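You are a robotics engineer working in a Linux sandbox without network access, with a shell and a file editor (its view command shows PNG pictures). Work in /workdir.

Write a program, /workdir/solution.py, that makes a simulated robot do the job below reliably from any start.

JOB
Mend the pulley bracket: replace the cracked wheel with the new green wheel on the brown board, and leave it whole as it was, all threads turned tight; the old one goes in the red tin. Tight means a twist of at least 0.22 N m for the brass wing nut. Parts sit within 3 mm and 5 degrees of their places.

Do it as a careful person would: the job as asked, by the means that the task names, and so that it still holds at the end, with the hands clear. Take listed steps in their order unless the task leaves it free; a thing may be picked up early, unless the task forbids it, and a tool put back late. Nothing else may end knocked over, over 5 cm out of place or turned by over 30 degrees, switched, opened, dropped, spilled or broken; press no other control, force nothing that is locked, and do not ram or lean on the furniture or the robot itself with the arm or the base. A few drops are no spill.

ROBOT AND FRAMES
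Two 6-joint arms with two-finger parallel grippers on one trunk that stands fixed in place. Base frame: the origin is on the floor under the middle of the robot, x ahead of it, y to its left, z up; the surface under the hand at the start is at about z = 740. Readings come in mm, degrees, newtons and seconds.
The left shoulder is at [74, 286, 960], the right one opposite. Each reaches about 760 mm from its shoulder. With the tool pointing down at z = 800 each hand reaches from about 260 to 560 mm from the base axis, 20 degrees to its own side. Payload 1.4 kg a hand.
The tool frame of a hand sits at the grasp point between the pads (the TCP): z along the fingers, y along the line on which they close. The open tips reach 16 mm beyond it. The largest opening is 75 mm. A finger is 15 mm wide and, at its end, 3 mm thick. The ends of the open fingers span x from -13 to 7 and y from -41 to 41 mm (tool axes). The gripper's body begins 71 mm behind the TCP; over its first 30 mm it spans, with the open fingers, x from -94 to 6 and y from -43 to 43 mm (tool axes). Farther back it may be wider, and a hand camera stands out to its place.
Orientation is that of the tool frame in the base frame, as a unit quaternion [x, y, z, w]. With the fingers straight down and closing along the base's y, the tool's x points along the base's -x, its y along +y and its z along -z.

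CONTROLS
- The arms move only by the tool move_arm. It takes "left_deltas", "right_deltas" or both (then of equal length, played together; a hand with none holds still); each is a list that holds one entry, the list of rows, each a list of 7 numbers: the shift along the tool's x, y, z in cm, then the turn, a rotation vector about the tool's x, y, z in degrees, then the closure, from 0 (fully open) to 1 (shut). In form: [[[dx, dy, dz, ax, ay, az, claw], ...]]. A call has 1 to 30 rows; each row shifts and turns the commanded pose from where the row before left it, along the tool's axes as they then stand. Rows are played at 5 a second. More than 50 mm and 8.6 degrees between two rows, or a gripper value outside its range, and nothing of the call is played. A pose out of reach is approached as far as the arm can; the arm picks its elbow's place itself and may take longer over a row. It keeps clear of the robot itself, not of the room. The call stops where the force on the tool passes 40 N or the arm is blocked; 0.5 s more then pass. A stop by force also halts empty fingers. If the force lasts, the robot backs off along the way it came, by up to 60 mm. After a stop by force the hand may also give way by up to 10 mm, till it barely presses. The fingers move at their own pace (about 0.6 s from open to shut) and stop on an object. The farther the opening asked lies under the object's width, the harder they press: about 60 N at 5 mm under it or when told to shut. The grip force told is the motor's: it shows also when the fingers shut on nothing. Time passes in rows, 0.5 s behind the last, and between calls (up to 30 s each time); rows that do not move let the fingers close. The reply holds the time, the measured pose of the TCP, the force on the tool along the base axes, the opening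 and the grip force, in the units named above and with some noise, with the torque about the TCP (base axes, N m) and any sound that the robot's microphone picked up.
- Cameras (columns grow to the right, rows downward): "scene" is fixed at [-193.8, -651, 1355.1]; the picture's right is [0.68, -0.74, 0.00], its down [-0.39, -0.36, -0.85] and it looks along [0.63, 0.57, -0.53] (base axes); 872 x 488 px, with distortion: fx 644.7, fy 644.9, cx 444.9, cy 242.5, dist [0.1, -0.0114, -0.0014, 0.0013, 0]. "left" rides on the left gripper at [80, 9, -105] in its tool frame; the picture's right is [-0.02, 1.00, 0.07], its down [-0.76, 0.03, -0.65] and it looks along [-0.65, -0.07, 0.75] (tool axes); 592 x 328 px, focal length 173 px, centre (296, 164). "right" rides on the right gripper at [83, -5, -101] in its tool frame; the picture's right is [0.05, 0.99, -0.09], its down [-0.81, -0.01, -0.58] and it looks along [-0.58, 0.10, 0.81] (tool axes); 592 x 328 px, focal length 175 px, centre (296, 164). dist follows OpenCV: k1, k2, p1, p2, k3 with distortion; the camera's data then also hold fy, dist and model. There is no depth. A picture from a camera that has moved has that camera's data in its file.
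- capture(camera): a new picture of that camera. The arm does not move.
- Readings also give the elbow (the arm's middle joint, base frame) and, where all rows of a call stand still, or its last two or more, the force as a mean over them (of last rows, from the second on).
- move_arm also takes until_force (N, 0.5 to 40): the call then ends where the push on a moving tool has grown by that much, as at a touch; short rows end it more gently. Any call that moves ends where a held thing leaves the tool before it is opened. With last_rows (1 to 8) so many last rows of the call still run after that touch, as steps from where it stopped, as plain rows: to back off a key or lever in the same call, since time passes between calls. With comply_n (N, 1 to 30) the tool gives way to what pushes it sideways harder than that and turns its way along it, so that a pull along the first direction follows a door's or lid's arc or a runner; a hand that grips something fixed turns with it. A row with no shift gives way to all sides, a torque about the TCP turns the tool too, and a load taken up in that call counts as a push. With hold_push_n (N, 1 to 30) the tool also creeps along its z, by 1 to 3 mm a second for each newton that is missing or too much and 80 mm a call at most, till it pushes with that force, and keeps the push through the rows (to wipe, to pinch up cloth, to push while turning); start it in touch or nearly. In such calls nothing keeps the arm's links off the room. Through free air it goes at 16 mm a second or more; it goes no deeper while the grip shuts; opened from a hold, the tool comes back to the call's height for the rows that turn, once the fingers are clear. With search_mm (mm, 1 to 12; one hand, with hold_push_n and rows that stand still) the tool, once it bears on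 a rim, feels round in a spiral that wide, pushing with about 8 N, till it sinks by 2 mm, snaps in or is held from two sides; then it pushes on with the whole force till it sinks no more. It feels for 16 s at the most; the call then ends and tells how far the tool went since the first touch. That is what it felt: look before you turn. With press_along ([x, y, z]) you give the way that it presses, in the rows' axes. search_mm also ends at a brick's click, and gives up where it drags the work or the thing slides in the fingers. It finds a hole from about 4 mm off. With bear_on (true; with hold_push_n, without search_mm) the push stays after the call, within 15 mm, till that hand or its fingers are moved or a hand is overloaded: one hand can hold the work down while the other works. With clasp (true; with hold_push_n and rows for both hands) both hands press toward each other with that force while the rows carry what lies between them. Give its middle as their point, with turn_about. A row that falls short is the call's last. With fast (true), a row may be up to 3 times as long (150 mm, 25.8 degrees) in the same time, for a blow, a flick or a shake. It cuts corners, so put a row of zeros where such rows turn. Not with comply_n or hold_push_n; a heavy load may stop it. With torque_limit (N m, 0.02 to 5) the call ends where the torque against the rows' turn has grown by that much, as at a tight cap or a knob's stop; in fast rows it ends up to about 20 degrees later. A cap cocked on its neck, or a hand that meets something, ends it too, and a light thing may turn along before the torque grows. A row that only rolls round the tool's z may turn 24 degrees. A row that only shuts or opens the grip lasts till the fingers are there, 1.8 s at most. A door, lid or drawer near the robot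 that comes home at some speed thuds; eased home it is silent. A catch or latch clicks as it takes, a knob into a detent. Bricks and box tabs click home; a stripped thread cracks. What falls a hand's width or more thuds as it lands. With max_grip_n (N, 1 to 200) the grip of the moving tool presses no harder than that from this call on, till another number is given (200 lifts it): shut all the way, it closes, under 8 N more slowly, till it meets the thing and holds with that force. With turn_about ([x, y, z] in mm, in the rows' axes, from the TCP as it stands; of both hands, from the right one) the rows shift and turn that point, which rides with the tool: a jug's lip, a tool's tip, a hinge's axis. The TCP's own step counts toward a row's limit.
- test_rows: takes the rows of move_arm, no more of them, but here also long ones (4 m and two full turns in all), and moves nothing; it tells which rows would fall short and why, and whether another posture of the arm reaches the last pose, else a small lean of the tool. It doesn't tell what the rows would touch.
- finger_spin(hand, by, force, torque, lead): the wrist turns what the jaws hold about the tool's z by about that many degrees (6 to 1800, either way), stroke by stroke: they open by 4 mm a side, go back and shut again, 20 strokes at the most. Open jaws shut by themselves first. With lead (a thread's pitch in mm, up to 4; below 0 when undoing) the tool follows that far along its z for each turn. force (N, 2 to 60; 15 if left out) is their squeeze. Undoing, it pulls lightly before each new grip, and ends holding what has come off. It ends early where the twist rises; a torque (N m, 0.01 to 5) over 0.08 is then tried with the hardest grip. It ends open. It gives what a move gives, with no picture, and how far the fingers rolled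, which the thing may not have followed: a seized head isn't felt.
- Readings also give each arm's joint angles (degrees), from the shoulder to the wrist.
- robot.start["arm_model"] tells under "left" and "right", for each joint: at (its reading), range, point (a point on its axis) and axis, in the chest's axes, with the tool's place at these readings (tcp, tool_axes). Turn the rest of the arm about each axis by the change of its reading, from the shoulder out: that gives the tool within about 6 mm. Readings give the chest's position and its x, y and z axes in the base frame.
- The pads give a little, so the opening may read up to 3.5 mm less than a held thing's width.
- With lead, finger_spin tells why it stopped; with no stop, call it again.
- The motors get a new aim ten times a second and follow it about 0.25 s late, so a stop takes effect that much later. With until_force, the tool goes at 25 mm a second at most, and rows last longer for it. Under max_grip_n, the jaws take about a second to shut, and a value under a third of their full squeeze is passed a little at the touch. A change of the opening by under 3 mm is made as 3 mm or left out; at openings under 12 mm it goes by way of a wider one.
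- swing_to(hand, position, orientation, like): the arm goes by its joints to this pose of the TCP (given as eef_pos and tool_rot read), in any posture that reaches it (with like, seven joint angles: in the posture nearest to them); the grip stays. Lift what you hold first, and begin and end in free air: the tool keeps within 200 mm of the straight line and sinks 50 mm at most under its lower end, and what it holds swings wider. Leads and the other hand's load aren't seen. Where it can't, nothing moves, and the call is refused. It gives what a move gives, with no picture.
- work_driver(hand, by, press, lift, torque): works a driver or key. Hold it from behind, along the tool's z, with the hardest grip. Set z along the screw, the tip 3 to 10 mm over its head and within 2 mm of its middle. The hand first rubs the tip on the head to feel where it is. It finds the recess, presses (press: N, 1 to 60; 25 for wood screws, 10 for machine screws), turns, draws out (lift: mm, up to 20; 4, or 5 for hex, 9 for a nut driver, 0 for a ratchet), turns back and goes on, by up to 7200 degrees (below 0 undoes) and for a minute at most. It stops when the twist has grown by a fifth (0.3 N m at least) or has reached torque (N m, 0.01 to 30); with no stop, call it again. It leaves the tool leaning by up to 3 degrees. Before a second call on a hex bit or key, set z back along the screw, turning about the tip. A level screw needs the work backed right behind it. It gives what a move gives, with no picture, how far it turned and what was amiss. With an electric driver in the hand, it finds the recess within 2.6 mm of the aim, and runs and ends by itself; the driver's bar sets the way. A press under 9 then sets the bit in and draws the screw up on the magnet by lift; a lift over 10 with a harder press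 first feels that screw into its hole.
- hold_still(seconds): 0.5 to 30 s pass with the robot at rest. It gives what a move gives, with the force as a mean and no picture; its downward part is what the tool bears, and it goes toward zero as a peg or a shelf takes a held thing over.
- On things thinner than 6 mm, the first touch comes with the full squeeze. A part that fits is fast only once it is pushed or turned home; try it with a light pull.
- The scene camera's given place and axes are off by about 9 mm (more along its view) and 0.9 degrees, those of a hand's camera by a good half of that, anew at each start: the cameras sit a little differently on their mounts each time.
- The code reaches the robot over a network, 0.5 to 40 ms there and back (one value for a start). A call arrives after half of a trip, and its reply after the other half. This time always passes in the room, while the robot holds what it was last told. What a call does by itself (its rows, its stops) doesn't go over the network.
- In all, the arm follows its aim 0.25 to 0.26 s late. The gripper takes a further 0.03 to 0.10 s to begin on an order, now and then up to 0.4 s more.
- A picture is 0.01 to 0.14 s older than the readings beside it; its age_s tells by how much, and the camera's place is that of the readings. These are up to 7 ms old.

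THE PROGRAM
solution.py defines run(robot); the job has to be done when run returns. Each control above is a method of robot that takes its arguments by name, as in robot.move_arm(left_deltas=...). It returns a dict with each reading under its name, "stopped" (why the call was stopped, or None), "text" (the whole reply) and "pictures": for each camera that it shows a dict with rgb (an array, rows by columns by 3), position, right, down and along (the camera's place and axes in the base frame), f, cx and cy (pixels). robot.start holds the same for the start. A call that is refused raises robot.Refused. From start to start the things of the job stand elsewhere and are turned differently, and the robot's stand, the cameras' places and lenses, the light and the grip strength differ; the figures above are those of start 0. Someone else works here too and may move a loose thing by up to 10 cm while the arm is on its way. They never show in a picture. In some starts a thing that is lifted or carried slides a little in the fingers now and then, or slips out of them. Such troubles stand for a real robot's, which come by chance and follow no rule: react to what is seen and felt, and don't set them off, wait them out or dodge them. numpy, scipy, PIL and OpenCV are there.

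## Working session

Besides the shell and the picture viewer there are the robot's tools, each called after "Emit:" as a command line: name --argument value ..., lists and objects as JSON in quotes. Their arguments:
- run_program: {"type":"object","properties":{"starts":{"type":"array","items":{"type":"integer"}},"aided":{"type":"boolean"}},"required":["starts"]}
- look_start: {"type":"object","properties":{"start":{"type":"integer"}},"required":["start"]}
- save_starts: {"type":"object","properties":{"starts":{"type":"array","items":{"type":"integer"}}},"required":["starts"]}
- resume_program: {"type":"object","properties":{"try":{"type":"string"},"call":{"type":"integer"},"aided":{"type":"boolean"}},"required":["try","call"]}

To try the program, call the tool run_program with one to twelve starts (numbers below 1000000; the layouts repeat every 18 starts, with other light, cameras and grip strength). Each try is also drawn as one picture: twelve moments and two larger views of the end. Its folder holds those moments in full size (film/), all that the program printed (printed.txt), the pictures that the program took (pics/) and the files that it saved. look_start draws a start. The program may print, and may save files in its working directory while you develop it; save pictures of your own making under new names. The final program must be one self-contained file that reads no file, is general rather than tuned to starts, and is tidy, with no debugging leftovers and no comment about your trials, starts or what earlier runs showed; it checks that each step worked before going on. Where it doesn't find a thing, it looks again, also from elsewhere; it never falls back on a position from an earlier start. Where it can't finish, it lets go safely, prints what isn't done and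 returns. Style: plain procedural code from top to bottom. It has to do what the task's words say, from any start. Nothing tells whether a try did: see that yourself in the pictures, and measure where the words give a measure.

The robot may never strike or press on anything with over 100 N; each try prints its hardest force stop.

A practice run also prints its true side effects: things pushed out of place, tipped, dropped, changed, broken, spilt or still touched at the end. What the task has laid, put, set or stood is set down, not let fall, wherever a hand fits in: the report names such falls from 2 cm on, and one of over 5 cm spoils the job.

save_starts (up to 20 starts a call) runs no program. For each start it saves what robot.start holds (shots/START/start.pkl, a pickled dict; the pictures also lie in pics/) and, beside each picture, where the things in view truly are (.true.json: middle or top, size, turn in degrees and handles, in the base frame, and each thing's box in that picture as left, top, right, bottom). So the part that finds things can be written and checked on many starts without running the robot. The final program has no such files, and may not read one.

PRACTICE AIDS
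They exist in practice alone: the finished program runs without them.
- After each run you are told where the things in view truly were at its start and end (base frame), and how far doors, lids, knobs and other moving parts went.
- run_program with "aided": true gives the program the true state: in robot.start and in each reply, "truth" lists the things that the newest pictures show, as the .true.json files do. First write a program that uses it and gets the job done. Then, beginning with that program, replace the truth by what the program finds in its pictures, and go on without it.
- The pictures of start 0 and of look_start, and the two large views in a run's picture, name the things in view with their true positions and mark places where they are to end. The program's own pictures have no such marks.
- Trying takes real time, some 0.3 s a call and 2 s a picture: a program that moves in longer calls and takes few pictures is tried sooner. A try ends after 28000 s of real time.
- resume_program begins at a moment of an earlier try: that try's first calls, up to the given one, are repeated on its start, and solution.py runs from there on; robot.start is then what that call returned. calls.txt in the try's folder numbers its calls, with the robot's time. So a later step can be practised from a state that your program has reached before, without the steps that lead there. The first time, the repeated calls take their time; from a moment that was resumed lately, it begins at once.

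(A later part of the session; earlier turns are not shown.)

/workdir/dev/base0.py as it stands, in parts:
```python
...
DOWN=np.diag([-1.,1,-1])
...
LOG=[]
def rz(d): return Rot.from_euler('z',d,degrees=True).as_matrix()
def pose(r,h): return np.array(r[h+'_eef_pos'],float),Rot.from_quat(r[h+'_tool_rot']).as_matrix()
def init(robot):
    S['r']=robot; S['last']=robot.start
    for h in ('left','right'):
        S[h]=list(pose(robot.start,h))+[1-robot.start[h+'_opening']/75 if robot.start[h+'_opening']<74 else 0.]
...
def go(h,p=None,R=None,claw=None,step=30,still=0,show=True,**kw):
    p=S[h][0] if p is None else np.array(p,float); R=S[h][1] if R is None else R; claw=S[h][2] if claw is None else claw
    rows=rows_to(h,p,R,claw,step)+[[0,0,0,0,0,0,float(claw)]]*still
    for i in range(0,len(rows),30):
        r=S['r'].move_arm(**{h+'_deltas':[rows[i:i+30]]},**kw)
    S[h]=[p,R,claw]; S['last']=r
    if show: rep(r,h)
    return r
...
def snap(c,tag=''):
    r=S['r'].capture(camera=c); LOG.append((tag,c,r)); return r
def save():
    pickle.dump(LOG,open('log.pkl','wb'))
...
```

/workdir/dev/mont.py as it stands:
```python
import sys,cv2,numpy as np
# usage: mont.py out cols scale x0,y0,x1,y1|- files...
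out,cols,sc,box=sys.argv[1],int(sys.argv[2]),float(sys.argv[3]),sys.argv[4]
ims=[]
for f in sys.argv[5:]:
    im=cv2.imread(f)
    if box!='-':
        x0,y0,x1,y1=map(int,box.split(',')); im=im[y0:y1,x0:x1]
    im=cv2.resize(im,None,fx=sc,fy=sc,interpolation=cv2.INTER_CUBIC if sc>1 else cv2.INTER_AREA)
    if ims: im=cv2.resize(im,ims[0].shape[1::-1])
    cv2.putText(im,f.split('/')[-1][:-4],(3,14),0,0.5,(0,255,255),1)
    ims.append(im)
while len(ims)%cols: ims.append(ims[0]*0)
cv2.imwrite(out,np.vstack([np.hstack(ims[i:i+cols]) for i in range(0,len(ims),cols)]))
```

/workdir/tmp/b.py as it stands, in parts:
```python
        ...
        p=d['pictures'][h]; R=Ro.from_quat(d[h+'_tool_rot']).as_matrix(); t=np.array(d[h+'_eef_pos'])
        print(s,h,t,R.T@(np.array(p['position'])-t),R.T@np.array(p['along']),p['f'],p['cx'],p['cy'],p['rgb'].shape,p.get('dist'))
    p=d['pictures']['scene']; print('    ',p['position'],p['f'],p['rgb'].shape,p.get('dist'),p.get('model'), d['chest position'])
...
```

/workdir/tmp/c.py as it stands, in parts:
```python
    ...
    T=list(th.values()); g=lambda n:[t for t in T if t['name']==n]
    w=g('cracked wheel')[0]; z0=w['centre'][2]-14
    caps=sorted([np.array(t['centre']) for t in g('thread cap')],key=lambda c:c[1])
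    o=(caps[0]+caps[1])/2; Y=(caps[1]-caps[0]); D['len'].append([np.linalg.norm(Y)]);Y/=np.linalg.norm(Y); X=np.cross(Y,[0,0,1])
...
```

View /workdir/tmp/v.png

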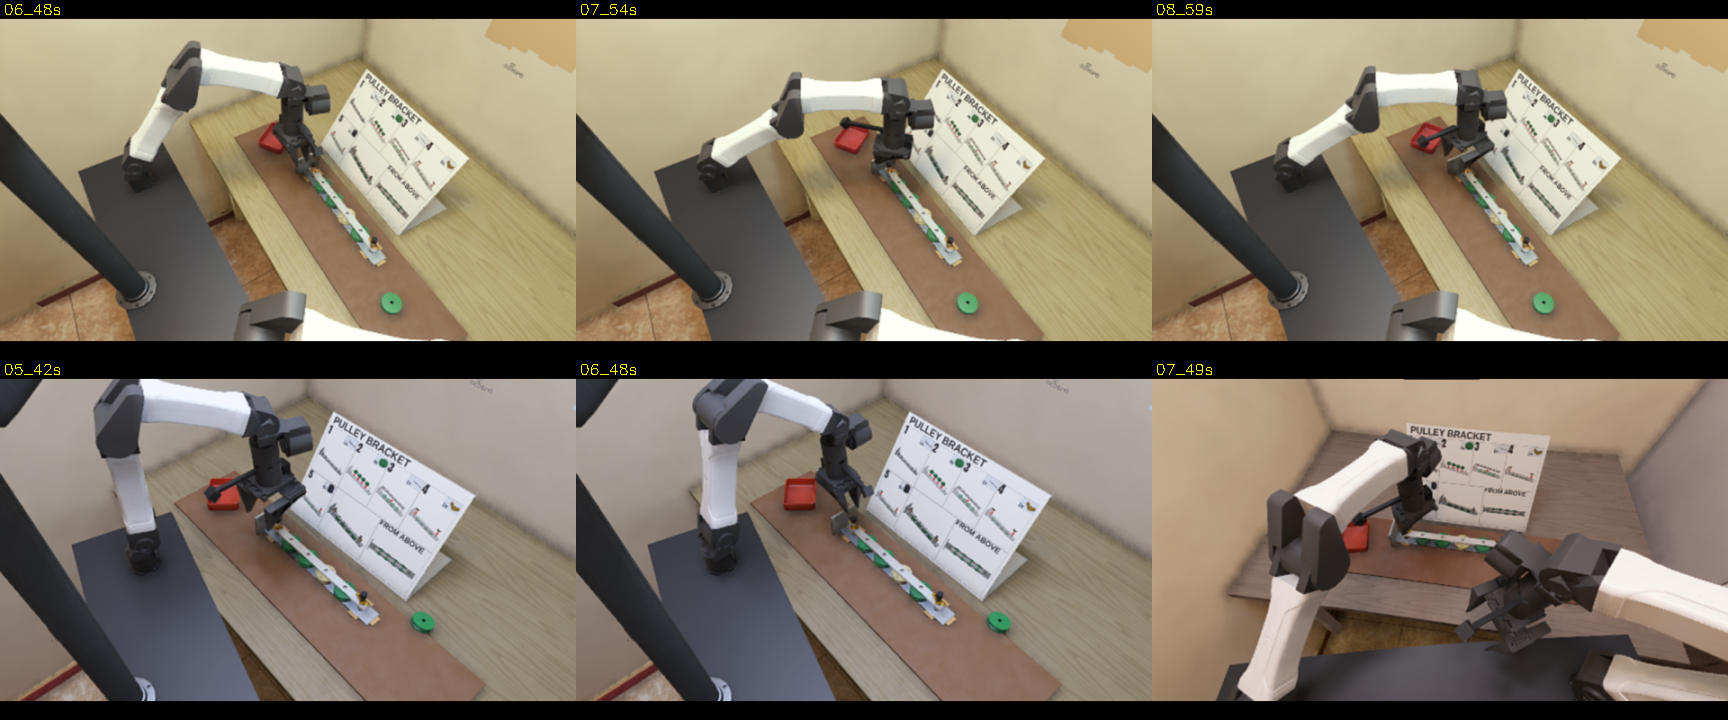

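```bash
cd /workdir
cat > dev/vis0.py <<'E'
import numpy as np, cv2, pickle, json
from scipy.spatial.transform import Rotation as Rot
from scipy.spatial import cKDTree
np.set_printoptions(precision=2,suppress=True,linewidth=200)
def frame(R=np.eye(3),p=(0,0,0)):
    T=np.eye(4); T[:3,:3]=R; T[:3,3]=p; return T
def rot(ax,d): return Rot.from_euler(ax,d,degrees=True).as_matrix()
inv=np.linalg.inv
def app(T,P): return np.asarray(P,float)@T[:3,:3].T+T[:3,3]
def camT(p):
    U,_,V=np.linalg.svd(np.array([p['right'],p['down'],p['along']],float).T)
    return frame(U@V,p['position'])
def toolT(r,h): return frame(Rot.from_quat(r[h+'_tool_rot']).as_matrix(),r[h+'_eef_pos'])
def proj(p,T,P):
    Q=(P-T[:3,3])@T[:3,:3]
    return p['f']*Q[...,:2]/np.maximum(Q[...,2:],1e-3)+[p['cx']-.5,p['cy']-.5]
def trueW(truth):
    g=lambda n:[t for t in truth if t['name']==n and 'centre' in t]
    caps=sorted([np.array(t['centre']) for t in g('thread cap')],key=lambda c:c[1])
    o=(caps[0]+caps[1])/2; Y=caps[1]-caps[0]
    return frame(rot('z',np.degrees(np.arctan2(-Y[0],Y[1]))),[o[0],o[1],g('cracked wheel')[0]['centre'][2]-14])
def box(x0,x1,y0,y1,z0,z1,tag): return dict(k='box',lo=np.array([x0,y0,z0],float),hi=np.array([x1,y1,z1],float),tag=tag)
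def cyl(x,y,r,z0,z1,tag): return dict(k='cyl',c=np.array([x,y],float),r=r,z0=z0,z1=z1,tag=tag)
def ring(x,y,r,z,tag): return dict(k='ring',c=np.array([x,y],float),r=r,z1=z,tag=tag)
G=dict(pw=22,pl=195,pz=6,bw=11,bl=172,bz=31.5,wr=26,wz=22,hr=4.7,cg=0.6,cw=10,cl=15,cy=156,cz=6,wy=189,wy2=195,ww=45,wh=70,capr=7.5,b0=-150,b1=70,bL=450,ce=0.6)
def model(G=G):
    g=type('g',(),G)
    M=[box(g.b0,g.b1,-g.bL,g.bL,-8,0,'board'),box(-g.pw,g.pw,-g.pl,g.wy,0,g.pz,'plate'),box(-g.ww,g.ww,g.wy,g.wy2,0,g.wh,'wall'),box(-g.bw,g.bw,-g.bl,g.bl,23.5,g.bz,'bar')]
    for y in (-99,-33,33,99): M+=[cyl(0,y,g.wr,6,g.wz,'wheel'),ring(0,y,g.hr,g.bz,'hole')]
    for s in (-1,1):
        M+=[cyl(0,155*s,g.capr,55.5,70,'cap'),cyl(0,155*s,19,31.5,51,'-')]
        a,b=sorted([s*(195+g.ce),s*(195+g.ce+g.cw)]); M.append(box(-g.cl,g.cl,a,b,0,g.cz,'cleat'))
        for t in (-1,1):
            a,b=sorted([t*(22+g.cg),t*(22+g.cg+g.cw)]); M.append(box(a,b,s*g.cy-g.cl,s*g.cy+g.cl,0,g.cz,'cleat'))
    return M
def seg(a,b,eye,f):
    a,b=np.array(a,float),np.array(b,float); L=np.linalg.norm(b-a)
    n=max(1,int(L/(2.0 if L<100 else 3 if L<400 else 6)))
    t=(np.arange(n)+.5)/n
    return a+t[:,None]*(b-a),np.tile((b-a)/L,(n,1))
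def circ(c,r,z):
    n=max(12,int(r*np.pi)); a=np.arange(n)*2*np.pi/n
    return np.c_[c[0]+r*np.cos(a),c[1]+r*np.sin(a),np.full(n,z)],np.c_[-np.sin(a),np.cos(a),0*a]
def edges(m,eye,f):
    E=[]
    if m['k']=='box':
        lo,hi=m['lo'],m['hi']
        for ax in range(3):
            u,v=(ax+1)%3,(ax+2)%3
            for i in (0,1):
                for j in (0,1):
                    fu=eye[u]>hi[u] if i else eye[u]<lo[u]; fv=eye[v]>hi[v] if j else eye[v]<lo[v]
                    if fu or fv:
                        a=lo.copy(); a[u]=(lo,hi)[i][u]; a[v]=(lo,hi)[j][v]; b=a.copy(); b[ax]=hi[ax]; E.append(seg(a,b,eye,f))
    else:
        E.append(circ(m['c'],m['r'],m['z1']))
        if m['k']=='cyl':
            E.append(circ(m['c'],m['r'],m['z0']))
            d=eye[:2]-m['c']; D=np.linalg.norm(d)
            if D>m['r']:
                for s in (-1,1):
                    a=np.arctan2(d[1],d[0])+s*np.arccos(m['r']/D); q=m['c']+m['r']*np.array([np.cos(a),np.sin(a)])
                    E.append(seg([*q,m['z0']],[*q,m['z1']],eye,f))
    return E
def hidden(m,eye,P):
    d=P-eye; d=np.where(abs(d)<1e-9,1e-9,d); e=0.15
    if m['k']=='box':
        a,b=(m['lo']+e-eye)/d,(m['hi']-e-eye)/d
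        t0,t1=np.minimum(a,b).max(1),np.maximum(a,b).min(1)
    elif m['k']=='cyl':
        o=eye[:2]-m['c']; A=(d[:,:2]**2).sum(1); B=d[:,:2]@o; D=B*B-A*(o@o-(m['r']-e)**2); s=np.sqrt(np.maximum(D,0))
        a,b=(m['z0']+e-eye[2])/d[:,2],(m['z1']-e-eye[2])/d[:,2]
        t0,t1=np.maximum((-B-s)/A,np.minimum(a,b)),np.minimum((-B+s)/A,np.maximum(a,b))
    else: return np.zeros(len(P),bool)
    return (t0<t1)&(t0<1)&(t1>0)
def samples(M,p,T,mask):
    eye=T[:3,3]; Ps,Ds,ids,tags=[],[],[],[]
    for m in M:
        if m['tag']=='-': continue
        for P,D in edges(m,eye,p['f']):
            Ps.append(P);Ds.append(D);ids.append(np.full(len(P),len(ids)));tags+=[m['tag']]*len(P)
    P,D,ids,tags=np.vstack(Ps),np.vstack(Ds),np.concatenate(ids),np.array(tags)
    u=proj(p,T,P); H,W=mask.shape
    ok=((P-eye)@T[:3,2]>20)&(u[:,0]>4)&(u[:,0]<W-5)&(u[:,1]>4)&(u[:,1]<H-5)
    ok[ok]=mask[u[ok,1].astype(int),u[ok,0].astype(int)]==0
    idx=np.nonzero(ok)[0]
    for m in M: idx=idx[~hidden(m,eye,P[idx])]
    return P[idx],D[idx],ids[idx],tags[idx]
def normals(p,T,P,D):
    u=proj(p,T,P); t=proj(p,T,P+0.1*D)-u; L=np.linalg.norm(t,axis=1)+1e-9; t/=L[:,None]
    return u,np.c_[-t[:,1],t[:,0]],L*10
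def hand_mask(p,C,opening,grow=5):
    m=np.zeros(p['rgb'].shape[:2],np.uint8); o=opening/2
    hulls=[[(x,s*y,z) for x,y,z in [(3,o,16),(-6,o,16),(3,o+3,16),(7,o,0),(7,o+9,0),(-13,o,0),(8,o+16,-20),(8,o+32,-60),(8,o+32,-72),(8,o,-72),(-80,o,-72),(-80,o+25,-72)]] for s in (-1,1)]
    hulls.append([(x,y,z) for x in (8,-94) for y in (-50,50) for z in (-62,-110)])
    for h in hulls: cv2.fillConvexPoly(m,cv2.convexHull(proj(p,C,np.array(h,float)).astype(np.int32)),1)
    return cv2.dilate(m,np.ones((2*grow+1,)*2,np.uint8))
def profile(img,u,n,R):
    s=np.arange(-R-1,R+1.01,0.5); t=np.c_[n[:,1],-n[:,0]]; acc=0
    for k in (-1,0,1):
        q=((u+k*t)[:,None]+s[None,:,None]*n[:,None]).astype(np.float32)
        acc=acc+cv2.remap(img,q[...,0],q[...,1],cv2.INTER_CUBIC,borderMode=cv2.BORDER_REPLICATE)
    return s[1:-1],np.linalg.norm(acc[:,2:]-acc[:,:-2],axis=2)/3
def peaks(img,u,n,R):
    s,g=profile(img,u,n,R)
    c=g[:,1:-1]; pk=(c>=g[:,:-2])&(c>g[:,2:])&(c>8)
    off=s[1:-1]+0.25*(g[:,:-2]-g[:,2:])/np.minimum(g[:,:-2]-2*c+g[:,2:],-1e-6)
    big=cv2.dilate(c,np.ones((1,11),np.uint8))
    st=np.where(pk&(c>0.35*big),c/(c+25),0)
    k=np.argsort(-st,axis=1)[:,:4]
    return np.take_along_axis(off,k,1),np.take_along_axis(st,k,1)
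def edge_maps(img,sig):
    im=cv2.GaussianBlur(img,(0,0),0.7); gx,gy=cv2.Sobel(im,-1,1,0)/8,cv2.Sobel(im,-1,0,1)/8
    a,b,c=(gx*gx).sum(2),(gy*gy).sum(2),(gx*gy).sum(2); mag=np.sqrt(a+b); th=0.5*np.arctan2(2*c,a-b); s=mag**2/(mag**2+12**2)
    out=[]
    for k in range(12):
        e=(s*np.cos(th-k*np.pi/12)**8).astype(np.float32)
        out.append(cv2.GaussianBlur(e,(0,0),sig)-0.7*cv2.GaussianBlur(e,(0,0),4*sig))
    return np.array(out)
def coarse(M,p,T,mask,img,span=30,top=4):
    E=np.pad(edge_maps(img,1.5)*(mask==0),((0,0),(span+40,)*2,(span+40,)*2)); P,D,_,_=samples(M,p,T,mask)
    P,D=P[::2],D[::2]; out=[]; c=np.median(P,0); mid=proj(p,T,P).mean(0)
    ray=np.r_[(mid-[p['cx'],p['cy']])/p['f'],1]; ray/=np.linalg.norm(ray)
    for roll in (-5,-2.5,0,2.5,5):
      for dz in (-10,0,10):
        T1=T@frame(Rot.from_rotvec(ray*np.radians(roll)).as_matrix(),ray*dz)
        u,n,L=normals(p,T1,P,D); k=np.round(np.arctan2(n[:,1],n[:,0])*12/np.pi).astype(int)%12
        ui=np.clip(np.round(u).astype(int),-39,[mask.shape[1]+38,mask.shape[0]+38])+40; sc=0
        for kk,(x,y),w in zip(k,ui,np.minimum(L,1)): sc=sc+w*E[kk,y:y+2*span+1,x:x+2*span+1]
        j,i=np.unravel_index(sc.argmax(),sc.shape); z=np.median((P-T1[:3,3])@T1[:3,2])
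        out.append((sc.max(),T1@frame(p=[-(i-span)*z/p['f'],-(j-span)*z/p['f'],0])))
    return [t for _,t in sorted(out,key=lambda o:-o[0])[:top]]
def refine(M,p,T,mask,img,sched=((6,3),(4,1.5),(2.5,.8),(2,.5))):
    T0=T.copy()
    for R,sig in sched:
        P,D,ids,tags=samples(M,p,T,mask); u0,n,L=normals(p,T,P,D)
        w0=np.minimum(L,1.)
        pr=cKDTree(u0).query_pairs(3.0,output_type='ndarray'); pr=pr[ids[pr[:,0]]!=ids[pr[:,1]]]
        w0[pr.ravel()]*=0.15 if sig<1 else 0.5
        off,st=peaks(img,u0,n,R)
        for it in range(5):
            Q=(P-T[:3,3])@T[:3,:3]; d=((proj(p,T,P)-u0)*n).sum(1)
            res=off-d[:,None]; sc=st/(1+(res/sig)**2)**2; k=sc.argmax(1); a=np.arange(len(k)); r=res[a,k]; w=sc[a,k]*w0
            g=p['f']/Q[:,2:]*np.c_[n,-(n*Q[:,:2]).sum(1)/Q[:,2]]
            J=-np.c_[g,np.cross(Q,g)]
            H=J.T@(J*w[:,None])+np.diag([.02]*3+[300]*3)
            x=np.linalg.solve(H,J.T@(w*r)); T=T@frame(Rot.from_rotvec(x[3:]).as_matrix(),x[:3])
    good=(abs(r)<0.8)&(st[a,k]>0)
    return T,dict(score=(w0*good).sum(),frac=(w0*good).sum()/w0.sum(),P=P,D=D,r=r,w=w,n=n,u=proj(p,T,P),tags=tags,H=H,ids=ids,good=good,J=J)
def draw(p,info,sc=3):
    im=cv2.resize(p['rgb'][...,::-1],None,fx=sc,fy=sc,interpolation=cv2.INTER_CUBIC)
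    for u,g in zip(info['u'],info['good']): cv2.circle(im,tuple(np.round((u+.5)*sc-.5).astype(int).tolist()),1,(255,0,0) if g else (0,0,255),-1)
    return im
E
cat > dev/t1.py <<'E'
from vis0 import *
import sys,time
out=[]
for s in (0,2,6,13):
    L=pickle.load(open(f'../runs/003_start{s}/log.pkl','rb')); W=trueW(L[0][2]['truth']); M=model()
    for i,(tag,h,r) in enumerate(L[1:-1]):
        if h=='scene': continue
        t0=time.time()
        p=r['pictures'][h]; Tc=camT(p); Tt=toolT(r,h); C=inv(Tt)@Tc; T=inv(W)@Tc
        img=p['rgb'].astype(np.float32); mask=hand_mask(p,C,r[h+'_opening'],7)
        try: T1,info=max([refine(M,p,t,mask,img) for t in coarse(M,p,T,mask,img)],key=lambda o:o[1]['score'])
        except Exception as e: print(s,i,e); continue
        Et=W@T1@inv(C)
        if s in (2,6): print(s,i,h[0],np.array(r[h+'_joint angles'])[[0,1,3,4,5,6]].round(),'sc %.0f %.2f'%(info['score'],info['frac']),'dp',(Et[:3,3]-Tt[:3,3]).round(1),'rot',Rot.from_matrix(Et[:3,:3]@Tt[:3,:3].T).as_rotvec(degrees=True).round(1),'%.1f'%(time.time()-t0))
        cv2.imwrite(f'../tmp/f{s}_{i:02d}.png',draw(p,info)); out.append((s,i,h,r,W,T1,info['frac'],info['score']))
pickle.dump(out,open('../tmp/fits.pkl','wb'))
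E
cd dev; python3 t1.py; cd ..; python3 dev/mont.py tmp/v.png 2 0.5 - tmp/f6_00.png tmp/f6_17.png tmp/f6_19.png tmp/f6_29.png
```

```text
2 0 r [24. 43. 55. 82. 90. 25.] sc 385 0.90 dp [ 6.6  4.2 -1.2] rot [ 1.1 -0.4 -3.7] 0.5
2 1 r [15. 69. 22. 89. 90. 17.] sc 582 0.87 dp [ 7.8  4.  -1.5] rot [ 1.1 -0.4 -3.9] 0.4
2 2 r [12. 57. 47. 76. 90. 58.] sc 389 0.91 dp [ 9.5 -2.4 -1.4] rot [ 0.7 -0.4 -3.6] 0.3
2 3 r [ 11.  46.  66.  68.  90. 103.] sc 214 0.91 dp [  6.3 -10.3  -0.6] rot [ 0.7 -0.3 -3.8] 0.3
2 4 r [15. 66. 29. 85. 90. 17.] sc 606 0.88 dp [ 7.4  2.  -1.9] rot [ 1.1 -0.3 -4. ] 0.4
2 5 r [ 19.  66.  29.  84.  90. -25.] sc 300 0.83 dp [ 0.   5.1 -1.6] rot [ 1.6 -0.6 -4. ] 0.5
2 6 r [ 21.  54.  52.  73.  90. -67.] sc 247 0.85 dp [-8.1  3.1 -2.8] rot [ 1.4  0.  -4. ] 0.4
2 7 r [15. 67. 28. 85. 90. 16.] sc 612 0.87 dp [ 6.9  4.9 -2.3] rot [ 1.1 -0.3 -3.7] 0.4
2 8 r [18. 70. 23. 87. 90. 19.] sc 621 0.86 dp [ 7.1  4.  -2.2] rot [ 1.1 -0.1 -3.8] 0.4
2 9 r [ 24.  57.  48.  75.  90. -64.] sc 273 0.83 dp [-7.9  2.9 -2.6] rot [ 1.4 -0.1 -4. ] 0.4
2 10 r [ 29.  38.  89.  53.  90. -59.] sc 247 0.78 dp [-7.5  3.2 -2.3] rot [ 1.4  0.3 -3.9] 0.3
2 11 r [ 1. 36. 96. 47. 90.  2.] sc 432 0.91 dp [ 7.7  4.  -0.2] rot [ 1.2 -0.8 -3.8] 0.4
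2 12 r [-6. 35. 95. 50. 75. -4.] sc 389 0.93 dp [8.4 2.3 2. ] rot [ 1.1 -0.1 -4. ] 0.4
2 13 r [  1.  19. 119.  22.  91.   2.] sc 435 0.81 dp [ 8.9 -0.1 10.1] rot [ 2.4  2.9 -3.3] 0.4
2 14 r [-17.  51.  59.  70.  90. -16.] sc 208 0.78 dp [ 9.4  2.  -1.6] rot [ 1.4 -1.2 -3.7] 0.3
2 16 l [28. 52. 41. 88. 90. 26.] sc 307 0.91 dp [-4.1 -0.4  4.1] rot [ 0.1 -0.1  2.1] 0.4
2 17 l [24. 60. 32. 88. 90. 23.] sc 385 0.89 dp [-3.   1.5  4.8] rot [-0.  -0.1  2.3] 0.4
2 18 l [21. 49. 52. 78. 90. 65.] sc 449 0.93 dp [-2.6 -2.1  4.7] rot [-0.2 -0.1  2. ] 0.4
2 19 l [ 21.  39.  70.  71.  90. 109.] sc 212 0.92 dp [-0.1 -0.7  5.1] rot [-0.2 -0.3  2.1] 0.3
2 20 l [24. 59. 33. 87. 90. 23.] sc 398 0.90 dp [-2.8  1.5  4.7] rot [-0.1 -0.2  2.3] 0.4
2 21 l [ 28.  60.  31.  88.  90. -18.] sc 263 0.89 dp [-2.2  3.8  3.8] rot [-0.1 -0.3  2.3] 0.4
2 22 l [ 31.  50.  51.  79.  90. -60.] sc 253 0.88 dp [-1.  5.  4.] rot [-0.  -0.2  2.3] 0.4
2 23 l [24. 59. 33. 87. 90. 22.] sc 374 0.89 dp [-3.9 -0.4  4.5] rot [-0.1 -0.2  2. ] 0.4
2 24 l [25. 61. 30. 89. 90. 24.] sc 384 0.90 dp [-2.7  1.6  5. ] rot [-0.1 -0.2  2.3] 0.4
2 25 l [ 32.  52.  48.  79.  90. -59.] sc 208 0.88 dp [-1.4  5.   3.9] rot [-0.  -0.3  2.2] 0.4
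2 26 l [ 39.  33.  88.  59.  90. -53.] sc 250 0.90 dp [-2.2  1.6  5.5] rot [ 0.8 -0.2  3.1] 0.3
2 27 l [  9.  27. 102.  51.  90.   7.] sc 309 0.93 dp [-3.6  0.   6.2] rot [-0.4 -0.4  2.1] 0.4
2 28 l [ 15.  28.  97.  59. 104.  14.] sc 321 0.92 dp [-3.8 -2.5  5.7] rot [-0.5 -0.9  2.2] 0.3
2 29 l [ 10.   8. 122.  30.  93.   8.] sc 375 0.85 dp [-6.3 -0.8  5.8] rot [-1.  -0.1  1.8] 0.4
2 30 l [-12.  39.  72.  69.  90. -13.] sc 311 0.90 dp [-3.4  0.2  5.6] rot [-0.8 -0.7  2.2] 0.4
6 0 r [41. 46. 46. 88. 90. 29.] sc 235 0.84 dp [-10.2   4.1  -2.9] rot [ 2.1 -0.8 -0.1] 0.5
6 1 r [35. 58. 33. 88. 90. 24.] sc 352 0.88 dp [-7.6  4.  -3.5] rot [ 1.8 -0.7 -0.2] 0.5
6 2 r [33. 48. 54. 78. 90. 66.] sc 415 0.87 dp [-5.5  8.2 -1.2] rot [ 2.  -0.9 -0.1] 0.3
6 3 r [ 32.  38.  70.  71.  90. 110.] sc 170 0.85 dp [-0.6  7.8  0.8] rot [ 2.1 -1.5 -0.2] 0.3
6 4 r [36. 58. 35. 87. 90. 24.] sc 367 0.86 dp [-7.6  3.8 -3.8] rot [ 1.8 -0.7 -0.3] 0.5
6 5 r [ 39.  59.  34.  87.  90. -17.] sc 124 0.85 dp [-9.1 -2.6 -6.4] rot [ 2.1 -1.4 -0.3] 0.4
6 6 r [ 42.  50.  51.  79.  90. -59.] sc 131 0.85 dp [-4.4 -4.7 -3.2] rot [ 1.7 -1.  -0.3] 0.4
6 7 r [36. 58. 35. 87. 90. 24.] sc 359 0.87 dp [-8.8  5.  -3.9] rot [ 1.8 -0.7  0. ] 0.5
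6 8 r [37. 61. 30. 88. 90. 25.] sc 360 0.84 dp [-8.   6.3 -4.2] rot [ 1.8 -0.5  0.1] 0.5
6 9 r [ 44.  52.  48.  80.  90. -58.] sc 139 0.84 dp [-3.4 -3.6 -3.4] rot [ 1.4 -0.5 -0.3] 0.4
6 10 r [ 51.  33.  87.  60.  90. -51.] sc 175 0.85 dp [-6.4  0.9 -2.1] rot [ 0.8 -0.5 -0.7] 0.3
6 11 r [ 21.  26. 103.  50.  90.   9.] sc 317 0.88 dp [-8.5  4.9  0.6] rot [ 1.5 -1.2 -0.3] 0.4
6 12 r [ 14.  24. 103.  52.  75.   2.] sc 207 0.89 dp [-7.2  2.3  1.8] rot [ 1.3 -1.6 -0.3] 0.5
6 13 r [ 23.   8. 122.  30.  93.  10.] sc 319 0.77 dp [-8.3  5.7  2.8] rot [ 1.4 -0.8  0.1] 0.5
6 14 r [  0.  36.  75.  68.  90. -11.] sc 212 0.91 dp [-6.4 -2.   0.1] rot [ 1.3 -1.8 -0.4] 0.4
6 16 l [  9.   8. 103.  69.  90.  22.] sc 355 0.89 dp [ 3.4 -0.9 -4.4] rot [-1.9 -4.5 -1.8] 0.5
6 17 l [-4. 30. 92. 58. 90. 10.] sc 612 0.80 dp [ 3.8  4.1 -3.5] rot [-0.7 -4.5 -1.7] 0.4
6 18 l [-9. 27. 98. 55. 90. 50.] sc 376 0.84 dp [-0.3  5.7 -3.4] rot [-0.5 -4.5 -1.9] 0.4
6 19 l [-11.  20. 107.  53.  90.  93.] sc 235 0.90 dp [-4.8  3.7 -0.8] rot [-0.5 -4.7 -2. ] 0.4
6 20 l [-5. 30. 94. 56. 90. 10.] sc 617 0.82 dp [ 3.7  5.1 -3.2] rot [-0.6 -4.4 -1.5] 0.4
6 21 l [  0.  29.  96.  56.  90. -31.] sc 391 0.88 dp [ 6.5 -0.1 -5. ] rot [-1.4 -4.8 -1.7] 0.5
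6 22 l [  3.  23. 103.  54.  90. -73.] sc 241 0.60 dp [  6.4 -12.3   2.8] rot [ 2.4 -3.9 -1.8] 0.4
6 23 l [-5. 30. 93. 57. 90.  9.] sc 598 0.80 dp [ 3.9  3.3 -3.9] rot [-0.7 -4.4 -1.8] 0.5
6 24 l [15. 42. 77. 61. 90. 29.] sc 618 0.70 dp [ 2.7 -2.2 -3.5] rot [-1.5 -3.3 -1.5] 0.4
6 25 l [ 24.  40.  82.  59.  90. -52.] sc 293 0.92 dp [  3.9 -10.5  -5.5] rot [-2.9 -3.5 -1.6] 0.3
6 26 l [ 32.  29. 107.  45.  90. -44.] sc 272 0.88 dp [  2.3 -14.   -6.2] rot [-3.4 -3.  -1.8] 0.3
6 27 l [ -2.  21. 125.  35.  90.  12.] sc 375 0.72 dp [ 6.1  3.7 -0.1] rot [-2.  -1.1 -1.7] 0.4
6 28 l [  6.  22. 119.  44. 104.  20.] sc 260 0.46 dp [-3.1 -4.7 -0.8] rot [-0.5 -3.7  0.5] 0.4
6 29 l [  1.   1. 143.  16.  96.  14.] sc 460 0.75 dp [5.3 1.  7. ] rot [-0.8 -2.3 -2.2] 0.4
6 30 l [-27.  26. 103.  51.  90. -13.] sc 404 0.88 dp [ 2.7 10.8 -4.8] rot [ 0.8 -5.2 -1.8] 0.4
```

View /workdir/tmp/v.png

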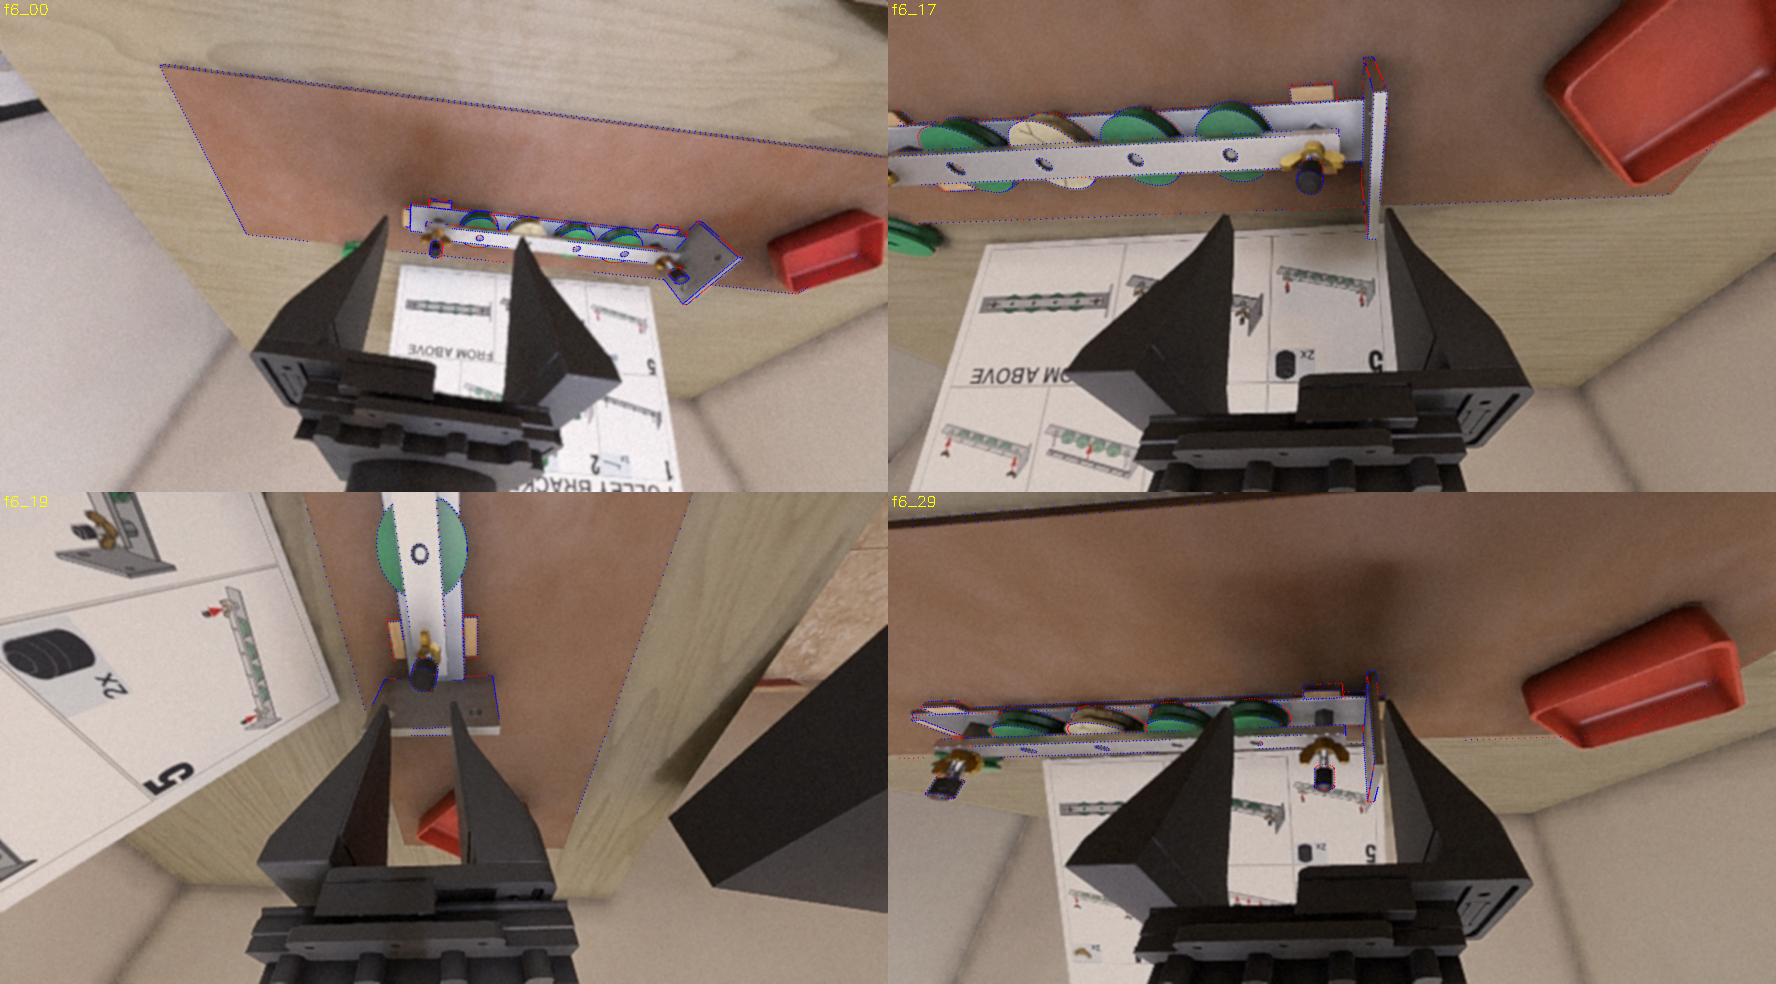

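```bash
cd /workdir/dev; cat > t2.py <<'E'
from vis0 import *
import vis0,sys
GAM=float(sys.argv[1]) if len(sys.argv)>1 else 1
F=[f for f in pickle.load(open('../tmp/fits.pkl','rb')) if f[6]>0.65]
keys=['pw','pl','pz','bw','bl','bz','wr','wz','hr','cg','cw','cl','cy','cz','wy','wy2','ww','wh','capr','b0','b1','bL','ce']
def allpts(M,eye):
    out=[]
    for m in M:
        if m['tag']!='-': out+=edges(m,eye,0)
    return out
cams=sorted({(f[0],f[2]) for f in F}); 
Ts=[f[5] for f in F]
for it in range(3):
    N=len(keys)+1+len(cams)+2; HH=np.zeros((N,N)); bb=np.zeros(N); M=model(G); fr=[]; rs=[]
    for j,(s,i,h,r,W,_,_,_) in enumerate(F):
        p=r['pictures'][h]; C=inv(toolT(r,h))@camT(p); img=(255*(p['rgb']/255)**GAM).astype(np.float32); mask=hand_mask(p,C,r[h+'_opening'],7)
        T,I=refine(M,p,Ts[j],mask,img,((4,1.5),(2.5,.9),(2.5,.7))); Ts[j]=T; fr.append(I['frac']); rs.append(np.median(abs(I['r'])))
        e0=allpts(M,T[:3,3]); A=np.zeros((len(I['P']),N))
        for k,key in enumerate(keys):
            e1=allpts(model({**G,key:G[key]+1e-4}),T[:3,3])
            if len(e1)!=len(e0): continue
            for e in np.unique(I['ids']):
                if len(e1[e][0])!=len(e0[e][0]): continue
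                d=(e1[e][0]-e0[e][0])
                if abs(d).max()==0: continue
                sel=I['ids']==e; nn=cKDTree(e0[e][0]).query(I['P'][sel])[1]
                A[sel,k]=((proj(p,T,I['P'][sel]+d[nn])-I['u'][sel])*I['n'][sel]).sum(1)/1e-4
        g=img.mean(2); sm=lambda q:cv2.remap(g,q[:,:1].astype('f4'),q[:,1:].astype('f4'),1)[:,0]
        a,b=sm(I['u']+1.5*I['n']),sm(I['u']-1.5*I['n'])
        A[:,len(keys)]=-(a-b)/(a+b+1)
        A[:,len(keys)+1+cams.index((s,h))]=((I['u']-[295.5,163.5])*I['n']).sum(1)/100
        A[:,-2:]=I['n']
        J,w=I['J'],I['w']; Hi=inv(J.T@(J*w[:,None])); B=J.T@(A*w[:,None])
        HH+=A.T@(A*w[:,None])-B.T@Hi@B; bb+=A.T@(w*I['r'])-B.T@Hi@(J.T@(w*I['r']))
    x=np.linalg.solve(HH+np.eye(N),bb)
    for k,key in enumerate(keys): G[key]+=x[k]
    print(np.mean(fr),np.mean(rs),{k:round(float(G[k]),2) for k in keys},'bias',x[len(keys)],'f%',x[len(keys)+1:-2],'c',x[-2:])
E
python3 t2.py 1 | tail -1; python3 t2.py 2.2 | tail -1
```

```text
0.8973211327508914 0.24884885200562265 {'pw': 21.66, 'pl': 194.46, 'pz': 5.41, 'bw': 11.05, 'bl': 171.92, 'bz': 31.33, 'wr': 25.82, 'wz': 21.71, 'hr': 4.8, 'cg': 0.64, 'cw': 8.78, 'cl': 13.83, 'cy': 155.0, 'cz': 5.66, 'wy': 189.14, 'wy2': 195.0, 'ww': 44.91, 'wh': 69.71, 'capr': 7.38, 'b0': -149.94, 'b1': 69.5, 'bL': 449.41, 'ce': 0.71} bias 0.45108101589770344 f% [0.23 0.21 0.26 0.2  0.22 0.01 0.22 0.1 ] c [0.03 0.37]
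0.8663402959427403 0.18877537504815192 {'pw': 21.57, 'pl': 194.43, 'pz': 5.26, 'bw': 11.01, 'bl': 171.95, 'bz': 31.31, 'wr': 25.83, 'wz': 21.75, 'hr': 4.86, 'cg': 0.53, 'cw': 8.83, 'cl': 13.77, 'cy': 154.99, 'cz': 5.69, 'wy': 189.13, 'wy2': 194.95, 'ww': 44.93, 'wh': 69.67, 'capr': 7.4, 'b0': -149.89, 'b1': 69.47, 'bL': 449.38, 'ce': 0.63} bias 0.10296805428331515 f% [0.16 0.17 0.17 0.25 0.22 0.05 0.17 0.02] c [0.01 0.25]
```

```bash
cd /workdir; python3 - <<'E'
import pickle
L=pickle.load(open('runs/003_start2/log.pkl','rb'))
print([k for k in L[18][2] if k not in ('truth','pictures')])
E
cat > dev/e3.py <<'E'
def run(robot):
    init(robot)
    LOG.append(('start',None,robot.start))
    ry=lambda d:Rot.from_euler('y',d,degrees=True).as_matrix()
    def sn(h,r):
        c=snap(h); c.update({k:v for k,v in r.items() if k not in c})
    go('left',[340,70,880],DOWN,show=False)
    r=go('right',[300,-60,905],rz(90)@ry(-40)@DOWN,still=3,show=False); sn('right',r)
    r=go('left',claw=1,still=3,show=False); sn('right',r); sn('left',r)
    go('right',[330,-120,905],show=False)
    r=go('left',R=rz(-90)@DOWN,claw=.5,still=3,show=False); sn('right',r)
    r=go('left',R=rz(60)@DOWN,claw=.5,still=3,show=False); sn('right',r)
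    go('right',[330,-300,905],DOWN,show=False)
    r=go('right',[600,-380,880],DOWN,show=False); print([l for l in r['text'].split('\n') if not l.startswith('left')],list(r))
    print(robot.test_rows(right_deltas=[[[-10,0,0,0,0,0,0]]])['text'])
    save()
E
cat dev/base0.py dev/e3.py > solution.py
```

```text
['stopped', 'text', 'taken', 'time_s', 'left_eef_pos', 'left_tool_rot', 'left_wrist_force', 'left_ft_torque', 'left_opening', 'left_grip_force', 'left_joint angles', 'left_elbow', 'left hand out of reach, approached as far as the arm can', 'right_eef_pos', 'right_tool_rot', 'right_wrist_force', 'right_ft_torque', 'right_opening', 'right_grip_force', 'right_joint angles', 'right_elbow', "left joints allow a turn about the tool's z of", 'chest position', 'chest axes']
```

Emit:
run_program --starts '[12]'

```text
start 12: the program ran to its end; ended at 22 s after 14 calls; force stops 0; side effects: none; picture: runs/004_start12/film.png
truly, at the start (base frame, mm): green wheel middle [487.0, 73.0, 760.0], turned -93.0 degrees; green wheel middle [483.0, 8.0, 760.0], turned -93.0 degrees; green wheel middle [437.0, -354.0, 754.0], turned 151.0 degrees; green wheel middle [477.0, -124.0, 760.0], turned -93.0 degrees; keeper bar middle [482.0, -25.0, 773.0], turned -93.0 degrees; brass wing nut middle [489.0, 129.0, 787.0], turned -93.0 degrees; thread cap middle [489.0, 129.0, 810.0], turned -93.0 degrees; brass wing nut middle [474.0, -180.0, 787.0], turned -93.0 degrees; thread cap middle [474.0, -180.0, 810.0], turned -93.0 degrees; cracked wheel middle [480.0, -58.0, 760.0], turned -93.0 degrees; red tin top [452.0, 310.0, 750.0], turned 161.0 degrees; brown board middle [442.0, -23.0, 745.0], turned -93.0 degrees; washing line bracket middle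 [482.0, -25.0, 781.0], turned -93.0 degrees; red tin middle [452.0, 310.0, 761.0], turned 161.0 degrees; pulley bracket leaflet middle [673.0, -63.0, 870.0], turned -95.0 degrees
truly, at the end (base frame, mm): green wheel middle [487.0, 73.0, 760.0], turned -93.0 degrees; green wheel middle [483.0, 8.0, 760.0], turned -93.0 degrees; green wheel middle [437.0, -354.0, 754.0], turned 151.0 degrees; green wheel middle [477.0, -124.0, 760.0], turned -93.0 degrees; keeper bar middle [482.0, -25.0, 773.0], turned -93.0 degrees; brass wing nut middle [489.0, 129.0, 787.0], turned -93.0 degrees; brass wing nut middle [474.0, -180.0, 787.0], turned -93.0 degrees; thread cap middle [474.0, -180.0, 810.0], turned -93.0 degrees; cracked wheel middle [480.0, -58.0, 760.0], turned -93.0 degrees; red tin top [452.0, 310.0, 750.0], turned 161.0 degrees; washing line bracket middle [482.0, -25.0, 781.0], turned -93.0 degrees; brown board middle [442.0, -23.0, 745.0], turned -93.0 degrees; red tin middle [452.0, 310.0, 761.0], turned 161.0 degrees; pulley bracket leaflet middle [673.0, -63.0, 870.0], turned -95.0 degrees
['time_s: 21.8', 'right_eef_pos: [524.9, -357.0, 886.4]', 'right_tool_rot: [0.002, 1.0, -0.004, 0.016]', 'right_wrist_force: [-5.9, 0.7, -1.8]', 'right_ft_torque: [-0.03, -0.2, -0.04]', 'right_opening: 75.0', 'right_grip_force: 0.1', 'right_joint angles: [-6.3, 64.3, 0.0, 27.3, 86.6, 90.3, -6.1]', 'right_elbow: [316.0, -328.2, 1074.9]', 'right hand out of reach, approached as far as the arm can: row 8 (row 8: joint 4 at its end (1 is at the shoulder); short by 29.0 mm and 0.0 degrees)', "right joints allow a turn about the tool's z of: [130.0, -110.0]", 'chest position: [-0.0, 0.0, 960.1]', 'chest axes: [[1.0, 0.0, 0.0], [0.0, 1.0, 0.0], [0.0, 0.0, 1.0]]', 'head pan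, tilt: [2.2, 47.2]'] ['stopped', 'text', 'time_s', 'left_eef_pos', 'left_tool_rot', 'left_wrist_force', 'left_ft_torque', 'left_opening', 'left_grip_force', 'left_joint angles', 'left_elbow', 'right_eef_pos', 'right_tool_rot', 'right_wrist_force', 'right_ft_torque', 'right_opening', 'right_grip_force', 'right_joint angles', 'right_elbow', 'right hand out of reach, approached as far as the arm can', "right joints allow a turn about the tool's z of", 'chest position', 'chest axes', 'head pan, tilt', 'pictures']
right hand would fall short: row 1 (row 1: joint 4 at its end (1 is at the shoulder); short by 99.0 mm and 0.0 degrees; no clear posture reaches the last pose from here; it does with the tool turned by [0.0, -30.0, 0.0] degrees about the base axes)
```

```bash
cd /workdir; python3 dev/mont.py tmp/v.png 2 2.4 120,0,480,260 $(ls runs/004_start12/pics/*_right.png | tail -n +2)
```

```text
(no output)
```

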